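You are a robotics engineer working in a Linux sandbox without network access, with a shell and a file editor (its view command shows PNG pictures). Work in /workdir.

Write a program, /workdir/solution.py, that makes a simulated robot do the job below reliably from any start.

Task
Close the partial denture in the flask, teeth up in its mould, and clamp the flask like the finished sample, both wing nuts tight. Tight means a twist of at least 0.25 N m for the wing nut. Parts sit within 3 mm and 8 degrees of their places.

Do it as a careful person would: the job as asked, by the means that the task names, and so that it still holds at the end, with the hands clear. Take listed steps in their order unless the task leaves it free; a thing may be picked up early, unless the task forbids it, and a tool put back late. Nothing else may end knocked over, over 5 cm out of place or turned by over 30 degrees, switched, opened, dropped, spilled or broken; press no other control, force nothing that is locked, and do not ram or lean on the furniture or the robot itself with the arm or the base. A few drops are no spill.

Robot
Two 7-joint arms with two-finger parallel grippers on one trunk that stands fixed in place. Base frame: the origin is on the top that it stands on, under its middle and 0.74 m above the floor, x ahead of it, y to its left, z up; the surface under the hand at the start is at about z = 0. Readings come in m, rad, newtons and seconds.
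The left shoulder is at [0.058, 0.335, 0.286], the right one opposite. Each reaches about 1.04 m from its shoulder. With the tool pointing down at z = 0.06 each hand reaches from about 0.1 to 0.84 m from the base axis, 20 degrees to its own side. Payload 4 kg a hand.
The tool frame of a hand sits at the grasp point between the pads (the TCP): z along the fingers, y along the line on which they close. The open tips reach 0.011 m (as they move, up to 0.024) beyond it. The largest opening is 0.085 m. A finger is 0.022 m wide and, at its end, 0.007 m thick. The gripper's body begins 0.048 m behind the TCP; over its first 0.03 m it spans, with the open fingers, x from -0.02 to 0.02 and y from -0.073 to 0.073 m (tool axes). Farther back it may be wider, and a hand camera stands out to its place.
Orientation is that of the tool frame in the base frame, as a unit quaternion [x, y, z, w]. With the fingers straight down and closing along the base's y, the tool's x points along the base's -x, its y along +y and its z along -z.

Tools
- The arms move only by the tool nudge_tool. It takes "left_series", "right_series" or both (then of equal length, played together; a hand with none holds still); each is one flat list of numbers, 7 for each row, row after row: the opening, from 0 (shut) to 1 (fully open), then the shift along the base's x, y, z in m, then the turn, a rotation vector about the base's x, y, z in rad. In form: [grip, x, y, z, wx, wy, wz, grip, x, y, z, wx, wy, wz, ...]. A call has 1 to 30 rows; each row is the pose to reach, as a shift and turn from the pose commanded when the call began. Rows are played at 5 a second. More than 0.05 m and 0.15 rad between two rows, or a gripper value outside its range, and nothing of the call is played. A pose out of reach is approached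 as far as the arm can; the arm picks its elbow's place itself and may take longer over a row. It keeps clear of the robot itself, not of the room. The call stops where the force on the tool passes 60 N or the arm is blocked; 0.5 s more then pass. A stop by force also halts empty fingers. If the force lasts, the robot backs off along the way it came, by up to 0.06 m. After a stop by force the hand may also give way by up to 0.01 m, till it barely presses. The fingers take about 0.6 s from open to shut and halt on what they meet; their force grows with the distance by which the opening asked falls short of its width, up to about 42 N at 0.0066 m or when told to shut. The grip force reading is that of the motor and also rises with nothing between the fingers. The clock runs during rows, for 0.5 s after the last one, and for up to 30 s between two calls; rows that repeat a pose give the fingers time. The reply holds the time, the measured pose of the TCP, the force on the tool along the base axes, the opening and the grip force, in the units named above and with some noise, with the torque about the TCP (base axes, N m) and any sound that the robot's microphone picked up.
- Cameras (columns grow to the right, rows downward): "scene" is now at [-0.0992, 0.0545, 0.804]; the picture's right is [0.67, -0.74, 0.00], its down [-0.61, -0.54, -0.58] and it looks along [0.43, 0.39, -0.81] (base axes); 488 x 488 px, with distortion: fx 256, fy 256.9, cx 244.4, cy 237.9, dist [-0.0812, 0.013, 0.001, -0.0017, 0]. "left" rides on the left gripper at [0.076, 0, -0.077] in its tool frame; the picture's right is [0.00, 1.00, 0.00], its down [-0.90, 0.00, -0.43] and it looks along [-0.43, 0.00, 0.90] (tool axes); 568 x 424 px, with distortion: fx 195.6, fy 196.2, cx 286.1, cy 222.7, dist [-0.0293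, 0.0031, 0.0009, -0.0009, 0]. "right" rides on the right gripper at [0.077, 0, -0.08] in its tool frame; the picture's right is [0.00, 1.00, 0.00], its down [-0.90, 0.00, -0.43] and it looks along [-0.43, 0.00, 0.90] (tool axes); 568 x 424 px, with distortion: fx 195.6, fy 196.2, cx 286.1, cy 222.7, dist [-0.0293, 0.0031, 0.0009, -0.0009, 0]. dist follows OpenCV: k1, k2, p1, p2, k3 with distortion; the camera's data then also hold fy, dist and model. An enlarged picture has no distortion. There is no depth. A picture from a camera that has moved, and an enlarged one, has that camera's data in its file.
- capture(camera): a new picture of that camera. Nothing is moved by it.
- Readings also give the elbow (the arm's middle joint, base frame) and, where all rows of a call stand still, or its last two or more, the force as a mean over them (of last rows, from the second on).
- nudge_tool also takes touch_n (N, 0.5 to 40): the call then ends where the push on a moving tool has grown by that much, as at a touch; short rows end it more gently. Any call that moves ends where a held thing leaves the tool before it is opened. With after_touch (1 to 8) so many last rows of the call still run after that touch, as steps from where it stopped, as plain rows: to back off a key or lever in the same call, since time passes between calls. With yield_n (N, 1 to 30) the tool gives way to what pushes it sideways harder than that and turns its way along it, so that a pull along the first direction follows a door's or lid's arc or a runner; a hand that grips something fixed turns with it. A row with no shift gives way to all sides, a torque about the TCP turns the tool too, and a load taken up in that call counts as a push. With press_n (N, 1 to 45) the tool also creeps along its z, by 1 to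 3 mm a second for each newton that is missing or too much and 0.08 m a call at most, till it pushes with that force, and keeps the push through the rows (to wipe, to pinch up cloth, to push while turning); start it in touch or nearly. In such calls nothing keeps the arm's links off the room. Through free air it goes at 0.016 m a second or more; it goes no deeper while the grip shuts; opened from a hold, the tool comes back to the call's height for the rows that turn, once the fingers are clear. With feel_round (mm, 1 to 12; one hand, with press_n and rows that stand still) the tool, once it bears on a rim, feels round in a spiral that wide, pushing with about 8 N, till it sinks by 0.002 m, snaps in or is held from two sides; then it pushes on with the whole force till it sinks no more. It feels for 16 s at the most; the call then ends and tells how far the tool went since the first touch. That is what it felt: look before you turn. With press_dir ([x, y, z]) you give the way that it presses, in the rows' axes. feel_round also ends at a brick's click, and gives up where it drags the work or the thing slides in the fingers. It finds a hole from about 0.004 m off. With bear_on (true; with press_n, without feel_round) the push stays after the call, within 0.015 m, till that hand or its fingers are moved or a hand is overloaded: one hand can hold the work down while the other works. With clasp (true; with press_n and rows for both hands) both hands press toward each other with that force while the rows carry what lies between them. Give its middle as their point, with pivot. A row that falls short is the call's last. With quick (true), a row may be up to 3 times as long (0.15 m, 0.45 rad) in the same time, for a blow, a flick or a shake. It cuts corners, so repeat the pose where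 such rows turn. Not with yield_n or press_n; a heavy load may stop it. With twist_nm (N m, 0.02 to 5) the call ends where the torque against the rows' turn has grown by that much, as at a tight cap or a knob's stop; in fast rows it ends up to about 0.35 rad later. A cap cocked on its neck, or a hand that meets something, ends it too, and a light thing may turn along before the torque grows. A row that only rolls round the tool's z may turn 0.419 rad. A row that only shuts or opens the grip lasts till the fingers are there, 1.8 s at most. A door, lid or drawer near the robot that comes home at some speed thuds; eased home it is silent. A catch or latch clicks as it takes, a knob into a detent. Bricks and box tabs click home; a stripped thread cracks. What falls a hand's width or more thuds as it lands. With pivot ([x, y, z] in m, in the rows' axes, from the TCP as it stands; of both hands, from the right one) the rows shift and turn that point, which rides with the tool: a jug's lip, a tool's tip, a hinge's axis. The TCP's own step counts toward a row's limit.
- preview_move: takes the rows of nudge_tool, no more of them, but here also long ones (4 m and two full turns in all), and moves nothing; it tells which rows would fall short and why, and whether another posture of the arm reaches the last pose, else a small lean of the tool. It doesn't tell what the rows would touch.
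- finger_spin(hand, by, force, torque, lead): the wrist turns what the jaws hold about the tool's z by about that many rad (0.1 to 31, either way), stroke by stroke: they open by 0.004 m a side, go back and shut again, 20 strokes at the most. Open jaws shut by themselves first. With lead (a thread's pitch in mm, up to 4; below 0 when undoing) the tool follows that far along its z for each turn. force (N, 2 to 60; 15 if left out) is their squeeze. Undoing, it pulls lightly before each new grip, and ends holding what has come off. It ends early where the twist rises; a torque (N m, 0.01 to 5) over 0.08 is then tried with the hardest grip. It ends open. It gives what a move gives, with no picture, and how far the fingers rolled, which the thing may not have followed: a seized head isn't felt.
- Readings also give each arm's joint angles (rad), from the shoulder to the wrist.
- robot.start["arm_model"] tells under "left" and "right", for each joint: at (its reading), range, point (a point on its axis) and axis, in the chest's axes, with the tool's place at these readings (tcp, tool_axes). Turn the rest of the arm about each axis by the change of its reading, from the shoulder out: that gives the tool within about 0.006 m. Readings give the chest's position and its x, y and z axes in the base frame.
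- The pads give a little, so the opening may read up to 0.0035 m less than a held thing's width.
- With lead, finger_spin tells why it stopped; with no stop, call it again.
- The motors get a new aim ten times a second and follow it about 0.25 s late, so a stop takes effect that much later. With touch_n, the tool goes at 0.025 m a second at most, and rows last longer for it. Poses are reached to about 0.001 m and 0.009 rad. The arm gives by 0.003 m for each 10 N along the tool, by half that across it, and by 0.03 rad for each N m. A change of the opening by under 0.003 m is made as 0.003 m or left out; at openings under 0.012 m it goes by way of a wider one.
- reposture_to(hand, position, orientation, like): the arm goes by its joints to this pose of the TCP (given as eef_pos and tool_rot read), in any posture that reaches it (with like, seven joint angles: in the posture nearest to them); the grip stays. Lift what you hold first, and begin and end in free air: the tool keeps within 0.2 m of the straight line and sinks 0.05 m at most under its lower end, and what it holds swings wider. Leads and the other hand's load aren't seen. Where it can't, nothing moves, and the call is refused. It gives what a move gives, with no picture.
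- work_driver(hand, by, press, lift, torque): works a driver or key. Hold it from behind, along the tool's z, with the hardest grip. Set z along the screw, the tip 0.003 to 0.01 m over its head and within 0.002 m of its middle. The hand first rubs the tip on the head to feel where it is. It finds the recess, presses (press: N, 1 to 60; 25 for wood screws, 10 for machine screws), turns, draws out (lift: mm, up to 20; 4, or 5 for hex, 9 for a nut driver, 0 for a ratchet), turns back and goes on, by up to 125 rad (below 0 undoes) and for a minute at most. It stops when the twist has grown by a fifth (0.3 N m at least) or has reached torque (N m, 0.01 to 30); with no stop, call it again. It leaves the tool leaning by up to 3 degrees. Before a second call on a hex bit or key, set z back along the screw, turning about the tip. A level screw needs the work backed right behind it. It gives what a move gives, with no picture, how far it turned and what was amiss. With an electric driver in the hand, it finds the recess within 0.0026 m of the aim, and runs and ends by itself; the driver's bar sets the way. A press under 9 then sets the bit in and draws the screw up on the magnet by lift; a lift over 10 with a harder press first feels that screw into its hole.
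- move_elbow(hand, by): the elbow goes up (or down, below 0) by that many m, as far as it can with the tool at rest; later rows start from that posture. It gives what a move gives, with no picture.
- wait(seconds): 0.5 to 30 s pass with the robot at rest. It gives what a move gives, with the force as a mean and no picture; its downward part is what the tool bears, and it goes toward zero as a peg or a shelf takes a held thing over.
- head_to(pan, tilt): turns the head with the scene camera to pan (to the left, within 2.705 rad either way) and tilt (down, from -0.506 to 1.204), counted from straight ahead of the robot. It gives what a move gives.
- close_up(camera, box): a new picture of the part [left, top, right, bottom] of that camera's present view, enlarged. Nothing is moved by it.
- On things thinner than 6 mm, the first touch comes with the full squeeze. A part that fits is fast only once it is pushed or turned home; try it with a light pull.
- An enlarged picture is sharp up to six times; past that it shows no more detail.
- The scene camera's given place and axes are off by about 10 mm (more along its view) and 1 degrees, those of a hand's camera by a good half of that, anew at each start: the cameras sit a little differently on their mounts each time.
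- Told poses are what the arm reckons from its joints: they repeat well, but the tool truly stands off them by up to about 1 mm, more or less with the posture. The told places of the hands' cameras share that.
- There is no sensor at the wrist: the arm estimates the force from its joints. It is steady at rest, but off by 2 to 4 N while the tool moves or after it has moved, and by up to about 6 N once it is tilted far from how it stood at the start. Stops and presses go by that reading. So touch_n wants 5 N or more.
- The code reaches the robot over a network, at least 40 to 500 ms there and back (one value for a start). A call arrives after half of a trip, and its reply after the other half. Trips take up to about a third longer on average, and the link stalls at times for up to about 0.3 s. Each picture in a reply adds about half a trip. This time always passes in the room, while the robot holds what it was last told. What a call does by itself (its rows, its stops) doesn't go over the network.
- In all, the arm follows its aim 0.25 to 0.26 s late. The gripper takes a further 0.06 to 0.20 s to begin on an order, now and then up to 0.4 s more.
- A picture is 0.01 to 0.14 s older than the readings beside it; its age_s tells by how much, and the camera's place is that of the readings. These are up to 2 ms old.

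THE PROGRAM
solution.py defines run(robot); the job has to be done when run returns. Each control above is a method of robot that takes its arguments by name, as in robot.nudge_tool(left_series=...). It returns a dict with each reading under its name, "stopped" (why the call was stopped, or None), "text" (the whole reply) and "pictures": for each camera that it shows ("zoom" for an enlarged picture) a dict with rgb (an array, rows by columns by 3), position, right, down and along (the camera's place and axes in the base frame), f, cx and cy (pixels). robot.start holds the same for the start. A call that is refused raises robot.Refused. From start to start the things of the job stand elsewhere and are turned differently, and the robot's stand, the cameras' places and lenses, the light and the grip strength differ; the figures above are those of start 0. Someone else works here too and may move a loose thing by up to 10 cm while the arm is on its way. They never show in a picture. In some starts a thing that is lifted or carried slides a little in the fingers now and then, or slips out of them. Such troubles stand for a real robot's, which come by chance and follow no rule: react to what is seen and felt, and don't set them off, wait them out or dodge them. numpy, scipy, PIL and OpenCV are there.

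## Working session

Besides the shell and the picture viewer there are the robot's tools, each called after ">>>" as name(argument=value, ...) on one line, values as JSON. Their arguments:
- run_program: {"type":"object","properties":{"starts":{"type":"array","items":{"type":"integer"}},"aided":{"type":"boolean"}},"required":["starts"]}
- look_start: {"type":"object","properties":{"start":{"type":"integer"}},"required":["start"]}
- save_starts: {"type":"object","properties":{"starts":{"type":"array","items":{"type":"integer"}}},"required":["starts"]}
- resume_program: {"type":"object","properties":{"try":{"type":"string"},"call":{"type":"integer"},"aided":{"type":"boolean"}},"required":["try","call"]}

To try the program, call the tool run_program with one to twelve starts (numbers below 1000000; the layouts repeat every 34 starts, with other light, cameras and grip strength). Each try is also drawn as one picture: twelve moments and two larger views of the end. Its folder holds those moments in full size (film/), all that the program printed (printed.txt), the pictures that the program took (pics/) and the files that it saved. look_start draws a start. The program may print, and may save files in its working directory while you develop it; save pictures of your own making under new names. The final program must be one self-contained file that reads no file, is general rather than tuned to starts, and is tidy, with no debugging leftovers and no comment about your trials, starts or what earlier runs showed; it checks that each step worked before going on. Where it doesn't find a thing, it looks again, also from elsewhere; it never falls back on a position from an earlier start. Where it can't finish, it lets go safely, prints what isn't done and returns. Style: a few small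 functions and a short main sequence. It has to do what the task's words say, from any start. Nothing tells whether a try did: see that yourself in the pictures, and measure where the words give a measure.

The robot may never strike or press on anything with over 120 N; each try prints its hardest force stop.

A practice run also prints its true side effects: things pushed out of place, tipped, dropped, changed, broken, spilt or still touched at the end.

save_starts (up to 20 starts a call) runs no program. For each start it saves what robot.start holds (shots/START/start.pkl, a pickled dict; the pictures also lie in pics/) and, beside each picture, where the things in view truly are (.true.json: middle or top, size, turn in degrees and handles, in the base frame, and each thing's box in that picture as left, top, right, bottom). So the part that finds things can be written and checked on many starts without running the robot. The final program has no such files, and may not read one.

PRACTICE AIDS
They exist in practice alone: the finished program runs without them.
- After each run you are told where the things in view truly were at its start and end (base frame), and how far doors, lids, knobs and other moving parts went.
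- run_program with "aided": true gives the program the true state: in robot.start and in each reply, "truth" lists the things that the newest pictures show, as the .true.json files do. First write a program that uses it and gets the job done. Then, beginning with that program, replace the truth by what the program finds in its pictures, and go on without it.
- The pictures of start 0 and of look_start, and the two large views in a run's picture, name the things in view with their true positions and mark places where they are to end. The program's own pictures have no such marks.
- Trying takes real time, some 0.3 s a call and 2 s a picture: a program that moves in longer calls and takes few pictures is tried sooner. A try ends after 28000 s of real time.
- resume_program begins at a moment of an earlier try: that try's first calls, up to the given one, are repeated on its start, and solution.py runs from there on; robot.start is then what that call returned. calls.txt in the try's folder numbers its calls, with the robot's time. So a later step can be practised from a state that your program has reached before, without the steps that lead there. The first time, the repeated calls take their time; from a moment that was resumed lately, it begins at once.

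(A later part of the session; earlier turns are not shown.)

>>> run_program(starts=[1006,1021,1003,1030,1018,1009,258,292], aided=true)

```text
start 1006: the program ran to its end; ended at 1211 s after 783 calls; force stops 0; side effects: none; picture: runs/056_start1006/film.png
truly, at the start (base frame, m): flask clamp middle [0.031, -0.16, 0.047], turned 114.0 degrees; lower flask half middle [0.036, 0.206, 0.016], turned 69.0 degrees; partial denture middle [0.114, 0.072, 0.008], turned -88.0 degrees; flask ring middle [0.183, -0.153, 0.012], turned -69.0 degrees; flask lid middle [0.176, -0.012, 0.008], turned 177.0 degrees; pressure bar middle [0.278, 0.046, 0.005], turned -113.0 degrees; wing nut middle [0.22, -0.308, 0.009], turned 41.0 degrees; wing nut middle [-0.043, -0.37, 0.009], turned -94.0 degrees; sample sign middle [0.511, -0.12, 0.081], turned -90.0 degrees; finished sample middle [0.396, -0.12, 0.049], turned -75.0 degrees; gauze box middle [0.546, -0.34, 0.03], turned -99.0 degrees; pumice tub middle [0.536, 0.19, 0.05], turned -70.0 degrees
truly, at the end (base frame, m): flask clamp middle [0.291, -0.163, 0.047], turned 100.0 degrees; lower flask half middle [0.291, -0.163, 0.028], turned 99.0 degrees; flask ring middle [0.292, -0.163, 0.046], turned -81.0 degrees; flask lid middle [0.292, -0.163, 0.059], turned 100.0 degrees; pressure bar middle [0.291, -0.164, 0.072], turned -80.0 degrees; wing nut middle [0.301, -0.221, 0.087], turned 131.0 degrees; wing nut middle [0.282, -0.106, 0.087], turned -39.0 degrees; folded yellow t-shirt middle [0.148, 0.505, 0.031], turned -89.0 degrees; folded yellow t-shirt middle [0.151, 0.509, 0.01], turned -91.0 degrees
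Trouble: the right hand was held up on its way
Trouble: the pressure bar is not where it was
Trouble: the wing nut slipped out of the fingers
The denture is closed in the flask, and both wing nuts are tight.

start 1021: the program ran to its end; ended at 936 s after 664 calls; force stops 0; side effects: none; picture: runs/056_start1021/film.png
truly, at the start (base frame, m): flask clamp middle [0.52, 0.403, 0.047], turned -89.0 degrees; lower flask half middle [0.456, 0.187, 0.016], turned -72.0 degrees; partial denture middle [0.413, 0.732, 0.008], turned 143.0 degrees; flask ring middle [0.329, 0.524, 0.012], turned -170.0 degrees; flask lid middle [0.185, 0.286, 0.008], turned -74.0 degrees; pressure bar middle [0.295, 0.35, 0.005], turned 117.0 degrees; wing nut middle [0.397, 0.364, 0.009], turned 63.0 degrees; wing nut middle [0.449, 0.65, 0.009], turned 21.0 degrees; folded yellow t-shirt middle [0.402, -0.155, 0.031], turned 91.0 degrees; folded yellow t-shirt middle [0.399, -0.159, 0.01], turned 89.0 degrees; finished sample middle [0.154, 0.47, 0.049], turned 105.0 degrees
truly, at the end (base frame, m): flask clamp middle [0.517, 0.404, 0.047], turned -90.0 degrees; lower flask half middle [0.518, 0.403, 0.028], turned 90.0 degrees; partial denture middle [0.517, 0.403, 0.037], turned 90.0 degrees; flask ring middle [0.518, 0.404, 0.046], turned -90.0 degrees; flask lid middle [0.518, 0.404, 0.059], turned -90.0 degrees; pressure bar middle [0.517, 0.404, 0.072], turned -90.0 degrees; wing nut middle [0.517, 0.462, 0.087], turned -45.0 degrees; wing nut middle [0.517, 0.346, 0.087], turned -47.0 degrees; finished sample middle [0.154, 0.47, 0.049], turned 105.0 degrees; sample sign middle [0.039, 0.47, 0.081], turned 90.0 degrees; gauze box middle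 [0.004, 0.69, 0.03], turned 81.0 degrees
truly, parts that move: teal box right back ear turns from 90 (shut) to 0 (open) degrees: 0 at the start, 0 to 0 on the way, 0 at the end; teal box right lid wing turns from 90 (shut) to 0 (open) degrees: 0 at the start, 0 to 0 on the way, 0 at the end; teal box right side turns from 90 (shut) to 0 (open) degrees: -0 at the start, -0 to -0 on the way, -0 at the end
Trouble: the wing nut slipped out of the fingers
The denture is closed in the flask, and both wing nuts are tight.

start 1003: the program ran to its end; ended at 1288 s after 713 calls; force stops 0; side effects: none; picture: runs/056_start1003/film.png
truly, at the start (base frame, m): flask clamp middle [0.334, -0.379, 0.047], turned 60.0 degrees; lower flask half middle [0.007, -0.193, 0.016], turned 57.0 degrees; partial denture middle [0.254, -0.19, 0.008], turned -156.0 degrees; flask ring middle [0.433, -0.48, 0.012], turned 90.0 degrees; flask lid middle [0.309, -0.036, 0.008], turned 133.0 degrees; pressure bar middle [0.196, -0.258, 0.005], turned -59.0 degrees; wing nut middle [0.207, -0.517, 0.009], turned -109.0 degrees; wing nut middle [0.203, -0.418, 0.009], turned 100.0 degrees; sample sign middle [0.517, -0.077, 0.081], turned -45.0 degrees; finished sample middle [0.436, -0.158, 0.049], turned -30.0 degrees; pumice tub middle [0.315, 0.16, 0.05], turned -25.0 degrees
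truly, at the end (base frame, m): flask clamp middle [0.333, -0.377, 0.047], turned 61.0 degrees; lower flask half middle [0.333, -0.378, 0.028], turned 61.0 degrees; partial denture middle [0.333, -0.378, 0.037], turned 61.0 degrees; flask ring middle [0.334, -0.378, 0.046], turned -119.0 degrees; flask lid middle [0.334, -0.378, 0.059], turned 61.0 degrees; pressure bar middle [0.334, -0.378, 0.072], turned 61.0 degrees; wing nut middle [0.361, -0.327, 0.087], turned 109.0 degrees; wing nut middle [0.305, -0.428, 0.087], turned -67.0 degrees; mask box middle [0.262, 0.488, 0.04], turned 139.0 degrees
truly, parts that move: teal box inner wall turns from 90 (shut) to 0 (open) degrees: -0 at the start, -0 to -0 on the way, -0 at the end; teal box wall top turns from 90 (shut) to 0 (open) degrees: -0 at the start, -0 to -0 on the way, -0 at the end
Trouble: the denture slipped out of the fingers
Trouble: the wing nut slipped out of the fingers
The denture is closed in the flask, and both wing nuts are tight.

start 1030: the program ran to its end; ended at 877 s after 597 calls; force stops 0; side effects: none; picture: runs/056_start1030/film.png
truly, at the start (base frame, m): flask clamp middle [0.284, 0.552, 0.047], turned -143.0 degrees; lower flask half middle [0.504, 0.569, 0.016], turned -22.0 degrees; flask ring middle [0.409, 0.748, 0.012], turned -148.0 degrees; flask lid middle [0.474, 0.306, 0.008], turned -76.0 degrees; pressure bar middle [0.332, 0.37, 0.005], turned 96.0 degrees; wing nut middle [0.407, 0.492, 0.009], turned 135.0 degrees; wing nut middle [0.498, 0.723, 0.009], turned -19.0 degrees; folded yellow t-shirt middle [0.352, -0.105, 0.031], turned 91.0 degrees; folded yellow t-shirt middle [0.349, -0.109, 0.01], turned 89.0 degrees; finished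 sample middle [0.104, 0.52, 0.049], turned 105.0 degrees
truly, at the end (base frame, m): flask clamp middle [0.278, 0.561, 0.047], turned -142.0 degrees; lower flask half middle [0.278, 0.56, 0.028], turned 38.0 degrees; flask ring middle [0.278, 0.561, 0.046], turned -142.0 degrees; flask lid middle [0.278, 0.561, 0.059], turned 39.0 degrees; pressure bar middle [0.278, 0.56, 0.072], turned 38.0 degrees; wing nut middle [0.324, 0.597, 0.087], turned -99.0 degrees; wing nut middle [0.233, 0.525, 0.087], turned 81.0 degrees; finished sample middle [0.104, 0.52, 0.049], turned 105.0 degrees; sample sign middle [-0.011, 0.52, 0.081], turned 90.0 degrees
Trouble: the flask lid slipped out of the fingers
Trouble: the wing nut slipped out of the fingers
The denture is closed in the flask, and both wing nuts are tight.

start 1018: the program ran to its end; ended at 1088 s after 621 calls; force stops 0; side effects: none; picture: runs/056_start1018/film.png
truly, at the start (base frame, m): flask clamp middle [0.121, 0.639, 0.047], turned -132.0 degrees; lower flask half middle [0.329, 0.363, 0.016], turned -72.0 degrees; partial denture middle [0.366, 0.579, 0.008], turned 163.0 degrees; flask ring middle [0.33, 0.493, 0.012], turned 112.0 degrees; flask lid middle [0.009, 0.212, 0.008], turned 34.0 degrees; pressure bar middle [0.209, 0.366, 0.005], turned 90.0 degrees; wing nut middle [0.322, 0.706, 0.009], turned -146.0 degrees; folded yellow t-shirt middle [0.202, -0.155, 0.031], turned 91.0 degrees; folded yellow t-shirt middle [0.199, -0.159, 0.01], turned 89.0 degrees
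truly, at the end (base frame, m): flask clamp middle [0.116, 0.641, 0.047], turned -133.0 degrees; lower flask half middle [0.116, 0.642, 0.028], turned 48.0 degrees; partial denture middle [0.116, 0.642, 0.037], turned 48.0 degrees; flask ring middle [0.116, 0.642, 0.046], turned 48.0 degrees; flask lid middle [0.117, 0.643, 0.059], turned 48.0 degrees; pressure bar middle [0.116, 0.641, 0.072], turned 47.0 degrees; wing nut middle [0.077, 0.599, 0.087], turned -85.0 degrees; wing nut middle [0.156, 0.684, 0.087], turned -91.0 degrees
The denture is closed in the flask, and both wing nuts are tight.

start 1009: the program ran to its end; ended at 1104 s after 676 calls; force stops 0; side effects: none; picture: runs/056_start1009/film.png
truly, at the start (base frame, m): flask clamp middle [0.12, -0.156, 0.047], turned 66.0 degrees; lower flask half middle [0.119, 0.077, 0.016], turned -173.0 degrees; partial denture middle [-0.005, -0.269, 0.008], turned -54.0 degrees; flask ring middle [0.206, -0.345, 0.012], turned 177.0 degrees; flask lid middle [0.078, 0.207, 0.008], turned -99.0 degrees; pressure bar middle [0.228, 0.014, 0.005], turned -113.0 degrees; wing nut middle [0.23, -0.26, 0.009], turned 160.0 degrees; wing nut middle [0.009, -0.211, 0.009], turned -40.0 degrees; sample sign middle [0.511, -0.12, 0.081], turned -90.0 degrees; finished sample middle [0.396, -0.12, 0.049], turned -75.0 degrees; pumice tub middle [0.536, 0.19, 0.05], turned -70.0 degrees; gauze box middle [0.546, -0.34, 0.03], turned -99.0 degrees
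truly, at the end (base frame, m): flask clamp middle [0.257, -0.176, 0.047], turned -41.0 degrees; lower flask half middle [0.257, -0.176, 0.028], turned 139.0 degrees; flask ring middle [0.258, -0.176, 0.046], turned 139.0 degrees; flask lid middle [0.257, -0.176, 0.059], turned -41.0 degrees; pressure bar middle [0.257, -0.176, 0.072], turned -41.0 degrees; wing nut middle [0.214, -0.138, 0.087], turned -161.0 degrees; wing nut middle [0.301, -0.214, 0.087], turned -174.0 degrees; folded yellow t-shirt middle [0.148, 0.505, 0.031], turned -89.0 degrees; folded yellow t-shirt middle [0.151, 0.509, 0.01], turned -91.0 degrees
Trouble: the left hand was held up on its way
The denture is closed in the flask, and both wing nuts are tight.

start 258: the program ran to its end; ended at 2319 s after 2366 calls; force stops 0; side effects: none; picture: runs/056_start258/film.png
truly, at the start (base frame, m): flask clamp middle [0.031, -0.16, 0.047], turned 114.0 degrees; lower flask half middle [0.036, 0.206, 0.016], turned 69.0 degrees; partial denture middle [0.114, 0.072, 0.008], turned -88.0 degrees; flask ring middle [0.183, -0.153, 0.012], turned -69.0 degrees; flask lid middle [0.176, -0.012, 0.008], turned 177.0 degrees; pressure bar middle [0.278, 0.046, 0.005], turned -113.0 degrees; wing nut middle [0.22, -0.308, 0.009], turned 41.0 degrees; wing nut middle [-0.043, -0.37, 0.009], turned -94.0 degrees; sample sign middle [0.511, -0.12, 0.081], turned -90.0 degrees; pumice tub middle [0.536, 0.19, 0.05], turned -70.0 degrees; finished sample middle [0.396, -0.12, 0.049], turned -75.0 degrees; gauze box middle [0.546, -0.34, 0.03], turned -99.0 degrees
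truly, at the end (base frame, m): flask clamp middle [0.291, -0.093, 0.047], turned 85.0 degrees; lower flask half middle [0.291, -0.093, 0.028], turned 85.0 degrees; flask ring middle [0.292, -0.093, 0.046], turned -95.0 degrees; flask lid middle [0.292, -0.093, 0.059], turned 85.0 degrees; pressure bar middle [0.292, -0.093, 0.072], turned -95.0 degrees; wing nut middle [0.286, -0.151, 0.087], turned 133.0 degrees; wing nut middle [0.296, -0.036, 0.087], turned 130.0 degrees; folded yellow t-shirt middle [0.148, 0.505, 0.031], turned -89.0 degrees; folded yellow t-shirt middle [0.151, 0.509, 0.01], turned -91.0 degrees
Trouble: the left hand was held up on its way
Trouble: the clamp slipped out of the fingers
Trouble: the right arm found no way to where it was needed
Trouble: the wing nut is not where it was
Trouble: the right hand was held up on its way
The denture is closed in the flask, and both wing nuts are tight.

start 292: the program ran to its end; ended at 1138 s after 740 calls; force stops 0; side effects: none; picture: runs/056_start292/film.png
truly, at the start (base frame, m): flask clamp middle [0.031, -0.16, 0.047], turned 114.0 degrees; lower flask half middle [0.036, 0.206, 0.016], turned 69.0 degrees; partial denture middle [0.114, 0.072, 0.008], turned -88.0 degrees; flask ring middle [0.183, -0.153, 0.012], turned -69.0 degrees; flask lid middle [0.176, -0.012, 0.008], turned 177.0 degrees; pressure bar middle [0.278, 0.046, 0.005], turned -113.0 degrees; wing nut middle [0.22, -0.308, 0.009], turned 41.0 degrees; wing nut middle [-0.043, -0.371, 0.009], turned -94.0 degrees; sample sign middle [0.511, -0.12, 0.081], turned -90.0 degrees; finished sample middle [0.396, -0.12, 0.049], turned -75.0 degrees; gauze box middle [0.546, -0.34, 0.03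], turned -99.0 degrees; pumice tub middle [0.536, 0.19, 0.05], turned -70.0 degrees
truly, at the end (base frame, m): flask clamp middle [0.34, 0.217, 0.047], turned 81.0 degrees; lower flask half middle [0.34, 0.217, 0.028], turned -99.0 degrees; flask ring middle [0.34, 0.217, 0.046], turned -99.0 degrees; flask lid middle [0.34, 0.217, 0.059], turned 81.0 degrees; pressure bar middle [0.34, 0.217, 0.072], turned -99.0 degrees; wing nut middle [0.331, 0.159, 0.087], turned 109.0 degrees; wing nut middle [0.349, 0.274, 0.087], turned 124.0 degrees; folded yellow t-shirt middle [0.148, 0.505, 0.031], turned -89.0 degrees; folded yellow t-shirt middle [0.151, 0.509, 0.01], turned -91.0 degrees
Trouble: the left hand was held up on its way
Trouble: the left arm found no way to where it was needed
Trouble: the right hand was held up on its way
Trouble: the fingers did not close on the denture
The denture is closed in the flask, and both wing nuts are tight.
```

```bash
cd /workdir && ls && cat build.sh && wc -l src/*.py && ls runs | tail -30
```

```text
build.sh
dev
final_v1.py.txt
log.txt
pics
runs
shots
solution.py
src
src_bak10
src_bak11
src_bak12
src_bak5
src_bak6
src_bak7
src_bak8
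src_bak9
start0
#!/bin/sh
cd /workdir; cat src/[a-z]_*.py > solution.py
if [ "$1" != final ]; then cat dev/tail.py $2 >> solution.py; fi
python -c "import ast;ast.parse(open('/workdir/solution.py').read())" && wc -l solution.py
  262 src/a_geometry.py
  182 src/b_vision.py
  203 src/c_arm.py
  413 src/d_scene.py
  395 src/e_plan.py
  463 src/f_job.py
 1918 total
048_start219
048_start226
048_start231
048_start237
049_start226
050_start157
051_start161
052_start231
053_start161
054_start1000
054_start1003
054_start1006
054_start1009
054_start1012
054_start1015
054_start1018
054_start1021
054_start1024
054_start1027
054_start1030
054_start1033
055_start1006
056_start1003
056_start1006
056_start1009
056_start1018
056_start1021
056_start1030
056_start258
056_start292
```

```bash
cd /workdir && for d in runs/056_start258 runs/056_start292 runs/056_start1009; do echo == $d; cat $d/printed.txt | head -40; done
```

```text
== runs/056_start258
Trouble: the left hand was held up on its way
Trouble: the clamp slipped out of the fingers
Trouble: the right arm found no way to where it was needed
Trouble: the wing nut is not where it was
Trouble: the right hand was held up on its way
The denture is closed in the flask, and both wing nuts are tight.
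== runs/056_start292
Trouble: the left hand was held up on its way
Trouble: the left arm found no way to where it was needed
Trouble: the right hand was held up on its way
Trouble: the fingers did not close on the denture
The denture is closed in the flask, and both wing nuts are tight.
== runs/056_start1009
Trouble: the left hand was held up on its way
The denture is closed in the flask, and both wing nuts are tight.
```

```bash
cd /workdir && cat src/a_geometry.py src/b_vision.py
```

```text
"""Closes the partial denture in its flask and clamps the flask with the bar and both wing nuts.

The parts are found with the hand cameras by fitting their known shapes to the edges in the
pictures. Poses are 4 x 4 matrices in the base frame; lengths are in m, shapes are drawn in mm.
"""
from contextlib import suppress
from dataclasses import dataclass, field
from functools import cache, lru_cache
from itertools import islice, product

import cv2
import numpy as np
from numpy.linalg import inv, norm
from scipy.ndimage import binary_fill_holes, maximum_filter1d
from scipy.spatial import KDTree
from scipy.spatial.transform import Rotation as Rot


class Trouble(Exception):
    """A step did not work out; it may be tried again."""


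class Blocked(Trouble):
    """A hand has met something."""


class NoWay(Trouble):
    """An arm cannot get to a place from where it is."""


# ---------------------------------------------------------------- poses

def frame(place=(0, 0, 0), turn=(0, 0, 0)):
    pose = np.eye(4)
    pose[:3, 3], pose[:3, :3] = place, Rot.from_rotvec(turn).as_matrix()
    return pose


def flat(x, y, yaw, z=0.0):
    return frame((x, y, z), (0, 0, yaw))


def down(place, yaw, lean=0.0):
    """The tool pointing down; a positive lean turns it about its closing line, camera uppermost."""
    return frame(place, (0, 0, yaw)) @ frame(turn=(0, np.pi + lean, 0))


def shifted(pose, step):
    return frame(step) @ pose


def raised(pose, height):
    return shifted(pose, (0, 0, height))


def apply(pose, points):
    return np.asarray(points) @ pose[:3, :3].T + pose[:3, 3]


def change(a, b):
    """The shift and the rotation vector, in base axes, that take pose a to pose b."""
    return np.r_[b[:3, 3] - a[:3, 3], Rot.from_matrix(b[:3, :3] @ a[:3, :3].T).as_rotvec()]


def changed(pose, by):
    return frame(pose[:3, 3] + by[:3], by[3:]) @ frame(-pose[:3, 3]) @ pose


def heading(pose):
    return np.arctan2(-pose[0, 1], pose[1, 1])


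def leaning(tool):
    return np.arctan2(tool[2, 0], -tool[2, 2])


def levelled(pose, height=0.0):
    return flat(*pose[:2, 3], heading(pose), height)


def upright(pose):
    return pose[2, 2] > 0.8


def stands(pose):
    return pose[2, 2] > 0.9995 and pose[2, 3] < 0.003


def wrap(angle):
    return (angle + np.pi) % (2 * np.pi) - np.pi


def unit(v):
    return v / np.maximum(norm(v, axis=-1, keepdims=True), 1e-12)


HALF_TURN = flat(0, 0, np.pi)


# ---------------------------------------------------------------- shapes

def rounded(corners, radius, steps=3):
    corners, t = np.array(corners, float), np.linspace(0, 1, steps + 1)[:, None]
    return np.vstack([b + radius * ((1 - t) ** 2 * unit(a - b) + t ** 2 * unit(c - b))
                      for a, b, c in zip(np.roll(corners, 1, 0), corners, np.roll(corners, -1, 0))])


def oblong(a, b, radius, narrow=None, steps=3):
    narrow = narrow or b
    return rounded([(a, -b), (a, b), (-a, narrow), (-a, -narrow)], radius, steps)


def circle(radius, x=0.0):
    t = np.arange(20) * np.pi / 10
    return np.c_[x + radius * np.cos(t), radius * np.sin(t)]


def loft(*levels, foot=False, top=False):
    """The faces that join outlines, each given with its height."""
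    rings = [np.c_[outline, np.full(len(outline), z)] for outline, z in levels]
    walls = [np.array([a[i - 1], a[i], b[i], b[i - 1]])
             for a, b in zip(rings, rings[1:]) for i in range(len(a))]
    return walls + [rings[0][::-1]] * foot + [rings[-1]] * top


def lathe(x, *profile, top=False):
    return loft(*[(circle(radius, x), z) for radius, z in profile], top=top)


def triangles(faces):
    return np.array([(f[0], f[i], f[i + 1]) for f in faces for i in range(1, len(f) - 1)]) / 1000


class Shape:
    """A mesh, with points along its edges and the normals of the two faces that meet there."""

    def __init__(self, faces, spacing):
        edges, rows = {}, []
        for face in faces:
            ahead = np.roll(face, -1, 0)
            normal = unit(np.cross(face, ahead).sum(0))
            for a, b in zip(face, ahead):
                edges.setdefault(frozenset((tuple(a.round(4)), tuple(b.round(4)))), [a, b]).append(normal)
        for a, b, *normals in edges.values():
            count = max(1, round(norm(b - a) / spacing))
            sharp = len(normals) == 1 or normals[0] @ normals[-1] < 0.8
            rows += [np.r_[(a + (b - a) * (i + 0.5) / count) / 1000, unit(b - a), normals[0], normals[-1], sharp]
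                     for i in range(count)]
        self.points, self.tangents, self.left, self.right, sharp = np.hsplit(np.array(rows), [3, 6, 9, 12])
        self.sharp, self.triangles, self.tree = sharp[:, 0] > 0, triangles(faces), KDTree(self.points)


def flask_wall(low, high):
    outer, inset = oblong(39, 28, 14), oblong(38, 27, 13.4)
    return (inset, low), (outer, low + 1), (outer, high - 1), (inset, high)


def clamp_faces():
    faces = loft((oblong(74, 40, 8.2), 0.3), (oblong(74, 40, 8.2), 11.7), top=True)
    faces += loft((oblong(44, 33, 2), 12), (oblong(44, 33, 2), 15.7), (oblong(41.7, 30.7, 0.3), 16),
                  (oblong(40, 29, 0.3), 14.6), (oblong(40, 29, 0.3), 12))
    for x in (-58, 58):
        faces += lathe(x, (3.6, 12), (3.6, 65)) + lathe(x, (4, 65), (4, 92.6), (3, 93.6), top=True)
    return faces


def mould_faces(*surround):
    hollow = oblong(18.6, 8.35, 2.5, 5.25)
    return loft(*surround, (oblong(19.4, 9.15, 3, 6.05), 22), (hollow, 20.9), (hollow, 17.8), top=True)


def lower_faces():
    faces = loft(*flask_wall(0, 22), (oblong(26, 21, 7), 22), foot=True) + mould_faces((oblong(25.99, 21, 7), 22))
    for x in (-32.5, 32.5):
        faces += lathe(x, (2.45, 22), (2.45, 30.6), (1.25, 32), top=True)
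    return faces


def denture_faces():
    gum = oblong(18.05, 7.65, 2.65, 4.65)
    faces = loft((gum, 0.3), (gum, 6), (oblong(16.8, 6.4, 2.15, 3.4), 7.2), foot=True, top=True)
    for x, a, b in ((-14, 3.3, 3.95), (-7, 3.3, 3.95), (1.8, 5.25, 4.9), (12.2, 5.25, 4.9)):
        tooth = oblong(a, b, 0.95 * min(a, b), steps=4)
        faces += loft(*[(k * tooth + (x, 0), z) for k, z in
                        ((0.94, 7.2), (1, 9.8), (0.97, 12.2), (0.84, 14.1), (0.6, 14.9), (0.2, 15.1))], top=True)
    return faces


def ring_faces():
    window, mouth = oblong(26, 21, 7), oblong(26.8, 21.8, 7.5)
    faces = loft((mouth, 0), *flask_wall(0, 24), (mouth, 24), (window, 23.2), (window, 0.8), (mouth, 0))
    return faces + [f for x in (-32.5, 32.5) for f in lathe(x, (3.8, 24), (2.7, 22.9))]


def lid_faces():
    plug = oblong(25, 20, 7)
    return loft((plug, 0), (plug, 6), foot=True) + loft(*flask_wall(6, 15), foot=True, top=True)


def bar_faces():
    faces = loft((oblong(71, 11, 6.4), 0.3), (oblong(71, 11, 6.4), 9.8), foot=True, top=True)
    return faces + [f for x in (-58, 58) for f in lathe(x, (5.1, 10), (4.4, 9.3))]


def nut_faces():
    faces = lathe(0, (7.9, 0), (8.5, 0.6), (8.5, 11.4), (7.9, 12), (5.2, 12), (4.3, 11.1), (4.3, 0.9), (5.2, 0),
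                  (7.9, 0))
    rim = np.array([(8.3, 1.8), (15, 5), (20, 15), (18, 21), (12, 20), (7.6, 12)])
    side = np.array([(8.3, 2.7), (14.4, 5.6), (19.1, 15), (17.4, 20.1), (12.5, 19.3), (8.3, 11.6)])
    wing = loft((side, -1.7), (rim, -0.9), (rim, 0.9), (side, 1.7), foot=True, top=True)
    return faces + [f[:, [0, 2, 1]] * (s, -s, 1) for s in (1, -1) for f in wing]


def stack_faces(count):
    """The clamp with so many parts in their places."""
    layers = [(clamp_faces, 0, 0), (lower_faces, 0, 12), (denture_faces, 0, 30), (ring_faces, 0, 34),
              (lid_faces, 0, 52), (bar_faces, 0, 67), (nut_faces, -58, 77), (nut_faces, 58, 77)]
    return [face + (x, 0, z) for faces, x, z in layers[:count + 1] if faces is not denture_faces for face in faces()]


def fingertip(width):
    """How far the fingertips reach beyond the TCP at this opening."""
    return np.sqrt(0.0575 ** 2 - (width / 2 - 0.0055) ** 2) - 0.033


def finger_triangles(width):
    """Both fingers, a little enlarged, in the tool frame."""
    y, z = 500 * width, 1000 * fingertip(width)
    sections = ((20, 0, 36, z - 70), (20, 0, 24, z - 42), (12, -0.5, 16, z - 36), (12, -0.5, 8.5, z + 1))
    finger = loft(*[(np.array([(a, y + b), (a, y + c), (-a, y + c), (-a, y + b)]), h) for a, b, c, h in sections],
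                  foot=True, top=True)
    return triangles(finger + [f * (-1, -1, 1) for f in finger])


def pad_edges(width):
    """Points and tangents, in the tool frame, of the edges of both finger pads that the camera sees."""
    lines = [((10.9, y, -4.9), (10.9, y, -37.5)) for y in (0.05, 1.55, 6.65)]
    lines += [((10.9, y, -37.5), (-10.9, y, -37.5)) for y in (0, 1.5)]
    lines += [((-10.9, 0.05, -4.9), (-10.9, 0.05, -37.5)), ((6, 0.07, 0), (-6, 0.07, 0)),
              ((10.23, 0.07, -2.45), (10.23, 6.7, -2.45))]
    a, b = np.array(lines).transpose(1, 0, 2) / 1000
    points = (a + np.linspace(0.08, 0.92, 14)[:, None, None] * (b - a)).reshape(-1, 3)
    points, tangents = points + (0, width / 2, fingertip(width)), np.tile(unit(b - a), (14, 1))
    return np.vstack([points, points * (1, -1, 1)]), np.vstack([tangents, tangents * (1, -1, 1)])


@cache
def hand_points(width):
    """Points on the fingers, the gripper's body, what is mounted on it and the wrist, in the tool frame."""
    y, tip = 500 * width, 1000 * fingertip(width)
    finger = [(x, y + out, tip - back) for x, back in ((-6, 0), (6, 0), *product((-11, 11), (5, 15, 25, 35)))
              for out in (0, 8)]
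    links = [(x, k * (y + out), tip - back) for x in (-20, -10, 0, 10, 20)
             for out, back in ((24, 42), (31, 58), (31, 78))
             for k in (np.linspace(0, 1, 8) if back > 50 else (0.6, 0.8, 1))]
    body = [(*p, -back) for back in range(85, 360, 15) for p in circle(38 if back < 170 else 48)]
    camera = [(*(p + (81, 0)), -88 + 30 * np.sin(up)) for up in np.linspace(-1.4, 1.4, 9)
              for p in circle(30 * np.cos(up))]
    boxes = [*product((-32, -43, -55), (5, 16), range(-122, -76, 15)),
             *product((50, 63, 77), range(0, 50, 12), (-128, -158))]
    side = np.array(finger + links + boxes)
    return np.vstack([side, side * (1, -1, 1), body, camera]) / 1000


# ---------------------------------------------------------------- fitting shapes to pictures

class View:
    """An enlarged picture of a hand camera, with the pose and the opening of its hand."""

    def __init__(self, arm, picture):
        self.arm, self.tool, self.width = arm, arm.pose, arm.width
        self.f, self.centre = picture["f"], np.array([picture["cx"], picture["cy"]])
        self.rgb, self.size = picture["rgb"], np.array(picture["rgb"].shape[1::-1])

    @property
    @lru_cache(maxsize=6)
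    def image(self):
        return cv2.GaussianBlur(self.rgb.astype(np.float32), (0, 0), 0.8)

    @property
    def camera(self):
        return self.tool @ changed(self.arm.mount, self.arm.mount_error)

    def pixels(self, points):
        seen = apply(inv(self.camera), points)
        return self.centre + self.f * seen[..., :2] / np.maximum(seen[..., 2:], 1e-3)

    def shows(self, pixels, border=0):
        return ((pixels >= border) & (pixels <= self.size - 1 - border)).all(-1)

    def fingers(self):
        return apply(self.tool, finger_triangles(self.width))


def sample(image, pixels):
    return cv2.remap(image, pixels.astype(np.float32), None, cv2.INTER_LINEAR, borderMode=cv2.BORDER_REPLICATE)


def hidden(eye, points, mesh):
    """Which of the points the triangles hide from the eye."""
    a, b, c = (mesh - eye).transpose(1, 0, 2)
    normal = np.cross(b - a, c - a)
    offset = (normal * a).sum(1)
    a, b, c, normal, offset = (v[offset < 0] for v in (a, b, c, normal, offset))
    rays = unit(points - eye)
    i, j = np.nonzero((rays @ np.cross(a, b).T <= 0) & (rays @ np.cross(b, c).T <= 0) & (rays @ np.cross(c, a).T <= 0))
    result = np.zeros(len(points), bool)
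    result[i[offset[j] / (rays[i] * normal[j]).sum(1) < norm(points[i] - eye, axis=1) - 0.0012]] = True
    return result


def facing_edges(view, shape, pose):
    """Indices of the shape's edge points that show as edges in the view unless something hides them."""
    sight = unit(apply(inv(pose), view.camera[:3, 3]) - shape.points)
    left, right, along = (np.einsum("ij,ij->i", sight, v) for v in (shape.left, shape.right, shape.tangents))
    return np.nonzero((((left > 0) != (right > 0)) | (shape.sharp & (left > 0))) & (np.abs(along) < 0.95))[0]


def visible_edges(view, shape, pose, cover=(), most=1200):
    index = facing_edges(view, shape, pose)
    index = index[view.shows(view.pixels(apply(pose, shape.points[index])), 4)]
    index = index[::len(index) // most + 1]
    mesh = np.concatenate([apply(pose, shape.triangles), view.fingers(), *cover])
    return index[~hidden(view.camera[:3, 3], apply(pose, shape.points[index]), mesh)]


def edge_normals(view, points, tangents):
    pixels = view.pixels(points)
    return pixels, unit(view.pixels(points + 1e-4 * tangents) - pixels)[:, ::-1] * (1, -1)


def match_edges(view, points, tangents, reach):
    """Looks across each edge point for an edge in the picture: its normal, pixel and weight."""
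    pixels, normals = edge_normals(view, points, tangents)
    spread = max(0.9, reach * view.f / np.median(norm(points - view.camera[:3, 3], axis=1)))
    step = max(0.5, spread / 8)
    offsets = np.arange(-int(2.5 * spread / step) - 2, int(2.5 * spread / step) + 3) * step
    lines = pixels[:, None] + normals[:, None] * offsets[:, None]
    profile = sum(sample(view.image, lines + k * normals[:, None, ::-1] * (1, -1)) for k in (-1.5, 0, 1.5)) / 3
    slope = norm(profile[:, 2:] - profile[:, :-2], axis=2) / (2 * step * np.sqrt(profile[:, 1:-1].mean(2) / 100 + 0.2))
    a, b, c = slope[:, :-2], slope[:, 1:-1], slope[:, 2:]
    at = offsets[2:-2] + step * np.clip(0.5 * (a - c) / np.minimum(a - 2 * b + c, -1e-6), -0.5, 0.5)
    weight = ((b >= a) & (b > c)) * b ** 2 / (b ** 2 + 36) * np.exp(-0.5 * (at / spread) ** 2)
    best = np.arange(len(points)), weight.argmax(1)
    return normals, pixels + normals * at[best][:, None], weight[best]


def misfit(view, points, normals, targets):
    """How far the points lie off their matched edges (m), and the direction in which that grows."""
    camera = view.camera
    rays = np.c_[(targets - view.centre) / view.f, np.ones(len(targets))]
    across = unit(np.c_[normals, -(normals * rays[:, :2]).sum(1)]) @ camera[:3, :3].T
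    return ((points - camera[:3, 3]) * across).sum(1), across


@dataclass
class Fit:
    pose: np.ndarray
    score: float


def fit(view, shape, start, leeway, cover=(), pivot=None):
    """Refines a pose; leeway is how far it may be off in shift and turn, as seen from the pivot's frame."""
    pivot = frame(start[:3, 3]) if pivot is None else pivot
    prior = np.kron(np.eye(2), pivot[:3, :3].T) / np.array(leeway)[:, None]
    prior[:3, 3:] = prior[:3, :3] @ np.cross(pivot[:3, 3] - start[:3, 3], np.eye(3))
    pose = start
    for turn, reach in enumerate((1.5, 1, 0.7, 0.5, 0.35, 0.25, 0.2)):
        if turn % 3 == 0:
            index = visible_edges(view, shape, pose, cover)
        if len(index) < 25:
            return Fit(start, 0.0)
        points = apply(pose, shape.points[index])
        normals, targets, weights = match_edges(view, points, shape.tangents[index] @ pose[:3, :3].T, reach / 1000)
        off, across = misfit(view, points, normals, targets)
        trust = np.sqrt(weights * 100 / len(index)) / max(0.0002, reach / 2000)
        rows = np.vstack([np.c_[across, np.cross(points - pose[:3, 3], across)] * trust[:, None], prior])
        pose = changed(pose, np.linalg.lstsq(rows, np.r_[-off * trust, prior @ change(pose, start)], rcond=None)[0])
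    return Fit(pose, weights.mean())


def slopes(image):
    """Each pixel's edge as a vector of twice its angle, and its squared strength against the brightness."""
    gx, gy = (cv2.Sobel(image, cv2.CV_32F, *order) / 8 for order in ((1, 0), (0, 1)))
    xx, yy, xy = (gx * gx).sum(2), (gy * gy).sum(2), (gx * gy).sum(2)
    return np.dstack([xx - yy, 2 * xy]) / (xx + yy + 1e-6)[..., None], (xx + yy) / (image.mean(2) / 100 + 0.2)


def edge_field(view, blur):
    """The picture's edges as vectors of twice their angle, smoothed over so many pixels."""
    doubled, strength = slopes(cv2.GaussianBlur(view.image, (0, 0), max(0.3, blur / 2)))
    weight = strength / (strength + 30 / (1 + blur / 2) ** 2)
    return cv2.GaussianBlur(doubled * weight[..., None], (0, 0), max(0.5, blur / 2))


def agreement(view, edges, points, tangents, shifts):
    """For each shift of the edge points, how well they agree with the picture's edge field."""
    _, n = edge_normals(view, points, tangents)
    doubled = np.c_[n[:, 0] ** 2 - n[:, 1] ** 2, 2 * n[:, 0] * n[:, 1]]
    return (sample(edges, view.pixels(points + shifts[:, None])) * doubled).sum(2).mean(1)


def level_shifts(span, step):
    line = np.arange(-round(span / step), round(span / step) + 1) * step
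    return np.array([(x, y, 0) for x in line for y in line])


def search(view, shape, starts, span, leeway, cover=(), pivot=None, keep=3):
    """The best fit near any of the starts, each of which may be off by span on the level."""
    step = max(0.0008, span / 9)
    edges = edge_field(view, step * view.f / norm(starts[0][:3, 3] - view.camera[:3, 3]))
    shifts, found = level_shifts(span, step), []
    for start in starts:
        index = visible_edges(view, shape, start, cover, most=260)
        if len(index) >= 15:
            scores = agreement(view, edges, apply(start, shape.points[index]),
                               shape.tangents[index] @ start[:3, :3].T, shifts)
            found.append(Fit(shifted(start, shifts[scores.argmax()]), scores.max()))
    found.sort(key=lambda f: -f.score)
    fits = [fit(view, shape, f.pose, leeway, cover, pivot) for f in found[:keep]]
    return max(fits, key=lambda f: f.score, default=Fit(starts[0], 0.0))


def find_mount(arm, views):
    """Works out how the camera truly sits on the hand, from pictures of the finger pads."""
    pads = [(view, apply(view.tool, points), tangents @ view.tool[:3, :3].T)
            for view in views for points, tangents in [pad_edges(view.width)]]
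    view, points, tangents = pads[0]
    arm.mount_error, edges = np.zeros(6), edge_field(view, 5)
    shifts = np.array([level_shifts(0.021, 0.001) + (0, 0, z) for z in np.arange(-9, 10) * 0.003])
    scores = [agreement(view, edges, points, tangents, -layer @ view.tool[:3, :3].T) for layer in shifts]
    arm.mount_error[:3] = shifts.reshape(-1, 3)[np.argmax(scores)]
    for reach in (1, 1, 0.7, 0.5, 0.4, 0.3, 0.2, 0.2, 0.15, 0.15):
        rows, gaps, found = [25 * np.eye(6)[3:]], [-25 * arm.mount_error[3:]], []
        for view, points, tangents in pads:
            normals, targets, weights = match_edges(view, points, tangents, reach / 1000)
            off, across = misfit(view, points, normals, targets)
            trust = 1000 * np.sqrt(weights / np.hypot(1, off / 0.0001))
            axes, lever = view.tool[:3, :3], points - view.camera[:3, 3]
            rows.append(trust[:, None] * np.c_[across @ axes, np.cross(lever, across) @ axes])
            gaps.append(off * trust)
            found.append(weights.mean())
        arm.mount_error += np.linalg.lstsq(np.vstack(rows), np.concatenate(gaps), rcond=None)[0]
    return np.mean(found)
```

```bash
cd /workdir && cat src/c_arm.py
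```

```text
# ---------------------------------------------------------------- the arms

UPPER_ARM, FOREARM, HAND = 0.421, 0.314, 0.309      # the hand reaches from the wrist's centre to the TCP
WIDEST = 0.085


def between(a, b, step, swing):
    """Poses on the straight way from a to b, b included."""
    by = change(a, b)
    count = int(max(norm(by[:3]) / step, norm(by[3:]) / swing)) + 1
    return [changed(a, by * i / count) for i in range(1, count + 1)]


class Arm:
    def __init__(self, robot, name):
        self.robot, self.name = robot, name
        self.note(robot.start)
        self.lens = robot.start["pictures"][name]
        self.size = np.array(self.lens["rgb"].shape[1::-1])
        axes = Rot.from_matrix(np.column_stack([self.lens[axis] for axis in ("right", "down", "along")]))
        self.mount = inv(self.pose) @ frame(self.lens["position"], axes.as_rotvec())
        self.mount_error, self.calibrated = np.zeros(6), False
        self.model = {key: np.array(value) for key, value in robot.start["arm_model"][name].items()}
        self.chest = frame(robot.start["chest position"])
        self.column = self.model["point"][0, :2]
        self.side = np.sign(self.column[1])
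        self.opening = WIDEST
        self.load = self.grip = self.first_grip = None

    def call(self, control, **arguments):
        try:
            reply = getattr(self.robot, control)(**arguments)
        except self.robot.Refused as refusal:
            raise Trouble(f"{control} was refused ({refusal})") from refusal
        if f"{self.name}_width" in reply:
            self.note(reply)
        return reply

    def note(self, readings):
        self.readings = readings
        self.pose = frame(self.read("eef_pos"), Rot.from_quat(self.read("tool_rot")).as_rotvec())

    def read(self, what):
        return self.readings[f"{self.name}_{what}"]

    @property
    def width(self):
        return self.read("width")

    @property
    def joints(self):
        return np.array(self.read("joint angles"))

    @property
    def twist(self):
        return self.wound(self.pose, self.joints)

    def wound(self, pose, joints):
        """The tool's twist, not wrapped but counted as the last joint counts."""
        near = -self.side * joints[6]
        return near + wrap(self.polar(pose)[3] - near)

    def series(self, steps):
        return {f"{self.name}_series": [float(v) for step in steps for v in (self.opening / WIDEST, *step)]}

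    def nudge(self, steps, **options):
        """Plays one call's rows and tells whether it was stopped; raises Trouble if the load is lost."""
        stopped = self.call("nudge_tool", **self.series(steps), **options)["stopped"]
        if self.load and self.width < self.grip.width - min(0.005, self.grip.width / 2):
            part, self.load = self.load, None
            part.pose, part.seen = self.pose @ inv(self.grip.pose), False
            raise Trouble(f"the {part.kind.name} slipped out of the fingers")
        return stopped

    def play(self, poses, **options):
        start = self.pose
        for i in range(0, len(poses), 20):
            if self.nudge([change(start, pose) for pose in poses[i:i + 20]], **options):
                return True
            start = poses[i:i + 20][-1]
        return False

    def follow(self, poses, **options):
        """Goes through the poses, and raises Trouble unless it arrives."""
        stopped = self.play(poses + poses[-1:], **options)
        gap = change(self.pose, poses[-1])
        if stopped or norm(gap[:3]) > 0.005 or norm(gap[3:]) > 0.04:
            raise (Blocked if stopped else Trouble)(f"the {self.name} hand was held up on its way")

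    def retrace(self, poses):
        """Goes back to the first of the poses, from wherever it got stuck among them."""
        back = poses[np.argmin([norm(change(self.pose, pose) * np.repeat((3, 1), 3)) for pose in poses])::-1]
        self.play(between(self.pose, back[0], 0.02, 0.1) + back)

    def move(self, goal, step=0.03, **options):
        self.follow(between(self.pose, goal, step, 0.12), **options)

    def settle(self, goal):
        for _ in range(2):
            gap = change(self.pose, goal)
            if norm(gap[:3]) > 0.0004 or norm(gap[3:]) > 0.008:
                self.move(goal)

    def sink(self, depth, touch=6, step=0.003):
        """Goes straight down, until it touches something at the latest."""
        return self.play(between(self.pose, raised(self.pose, -depth), step, 1), touch_n=touch)

    def roll(self, angle, rise=0.0, rest=0, **options):
        """Turns the tool, which points down, about its own axis."""
        count = int(abs(angle) / 0.41) + 1
        shares = np.minimum(np.arange(1, count + rest + 1) / count, 1)
        return self.nudge(shares[:, None] * (0, 0, rise, 0, 0, angle), **options)

    def jaws(self, opening):
        self.opening = min(opening, WIDEST)
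        self.nudge(np.zeros((2, 6)))

    def picture(self, box):
        return View(self, self.call("close_up", camera=self.name, box=[float(v) for v in box])["pictures"]["zoom"])

    def look(self, points, margin=12):
        """An enlarged picture of the place where these points are."""
        seen, lens, size = apply(inv(self.pose @ changed(self.mount, self.mount_error)), points), self.lens, self.size
        pixels = np.clip((lens["cx"], lens["cy"]) + lens["f"] * seen[:, :2] / np.maximum(seen[:, 2:], 0.01), 0, size)
        half = size * min(0.5, max(1 / 12, *((np.ptp(pixels, axis=0) / 2 + margin) / size)))
        middle = np.clip((pixels.min(0) + pixels.max(0)) / 2, half, size - half)
        return self.picture(np.r_[middle - half, middle + half])

    def calibrate(self):
        views = []
        for opening in (0.05, 0.02):
            self.jaws(opening)
            views.append(self.look(apply(self.pose, pad_edges(opening)[0]), margin=30))
        self.jaws(WIDEST)
        self.calibrated = find_mount(self, views) > 0.5

    def polar(self, pose):
        """The wrist's radius and bearing about the column, the TCP's height, the tool's twist and lean."""
        x, y = apply(pose, (0, 0, -HAND))[:2] - self.column
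        bearing = np.arctan2(y, x)
        return np.array([np.hypot(x, y), bearing, pose[2, 3], wrap(heading(pose) - bearing - np.pi), leaning(pose)])

    def pose_at(self, radius, bearing, height, twist, lean):
        turn = down((0, 0, 0), bearing + np.pi + twist, lean)
        x, y = self.column + radius * np.array([np.cos(bearing), np.sin(bearing)]) + HAND * turn[:2, 2]
        return shifted(turn, (x, y, height))

    def station(self, degrees, radius=0.35, twist=90):
        """A pose high over the table, for looking round or for waiting."""
        return self.pose_at(radius, self.side * np.radians(degrees), 0.33, self.side * np.radians(twist), 0)

    def posture(self, pose):
        """The joint angles for this pose with the elbow at its highest."""
        x, y, z = apply(inv(self.chest) @ pose, (0, 0, -HAND)) - (*self.column, 0)
        reach, bearing = norm((x, y, z)), np.arctan2(y, x)
        upper, fore = (np.arccos(z / reach) + sign * np.arccos(min(1, (reach ** 2 + a ** 2 - b ** 2) / (2 * reach * a)))
                       for sign, a, b in ((-1, UPPER_ARM, FOREARM), (1, FOREARM, UPPER_ARM)))
        m = frame(turn=(0, -fore, 0)) @ flat(0, 0, -bearing) @ pose @ HALF_TURN
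        return np.array([-self.side * bearing, upper, 0, fore - upper, self.side * np.arctan2(m[1, 2], m[0, 2]),
                         np.arccos(np.clip(m[2, 2], -1, 1)), self.side * np.arctan2(m[2, 1], -m[2, 0])])

    def foresee(self, joints, path):
        """Joint angles and elbow heights along a path, for the least motion of the joints."""
        model, result = self.model, []
        tool = frame(model["tcp"], Rot.from_matrix(model["tool_axes"].T).as_rotvec())
        for pose in path:
            for _ in range(2):
                turns = Rot.from_rotvec(model["axis"] * (joints - model["at"])[:, None]).as_matrix()
                link, points, axes = self.chest.copy(), np.zeros((7, 3)), np.zeros((7, 3))
                for i, (turn, point) in enumerate(zip(turns, model["point"])):
                    points[i], axes[i] = apply(link, point), link[:3, :3] @ model["axis"][i]
                    link[:3] = np.c_[link[:3, :3] @ turn, apply(link, point - turn @ point)]
                jacobian = np.c_[np.cross(axes, (link @ tool)[:3, 3] - points), axes]
                damped = jacobian.T @ jacobian + 1e-4 * np.eye(6)
                joints = joints + jacobian @ np.linalg.solve(damped, change(link @ tool, pose))
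            result.append(np.r_[joints, points[3, 2]])
        return np.array(result)

    def raise_elbow(self):
        """Brings the elbow back up if it has swung out to a side."""
        _, bearing, _, _, lean = self.polar(self.pose)
        aside = (self.read("elbow")[:2] - self.column) @ (-np.sin(bearing), np.cos(bearing))
        if abs(lean) < 0.15 and abs(aside) > 0.14:
            self.call("move_elbow", hand=self.name, by=0.3)

    def reposture(self, goal):
        self.call("reposture_to", hand=self.name, position=goal[:3, 3].tolist(),
                  orientation=Rot.from_matrix(goal[:3, :3]).as_quat().tolist(), like=self.posture(goal).tolist())

    def reaches(self, *paths):
        """Whether the arm can follow these paths one after the other."""
        steps = [np.zeros(6)]
        for pose in (path[i] for path in paths for i in np.unique(np.linspace(0, len(path) - 1, 15).astype(int))):
            step = change(self.pose, pose)
            axis = unit(step[3:])
            step[3:] += 2 * np.pi * axis * round((steps[-1][3:] - step[3:]) @ axis / (2 * np.pi))
            steps.append(step)
        try:
            return "every row is in reach" in self.robot.preview_move(**self.series(steps[1:]))["text"]
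        except self.robot.Refused:
            return False
```

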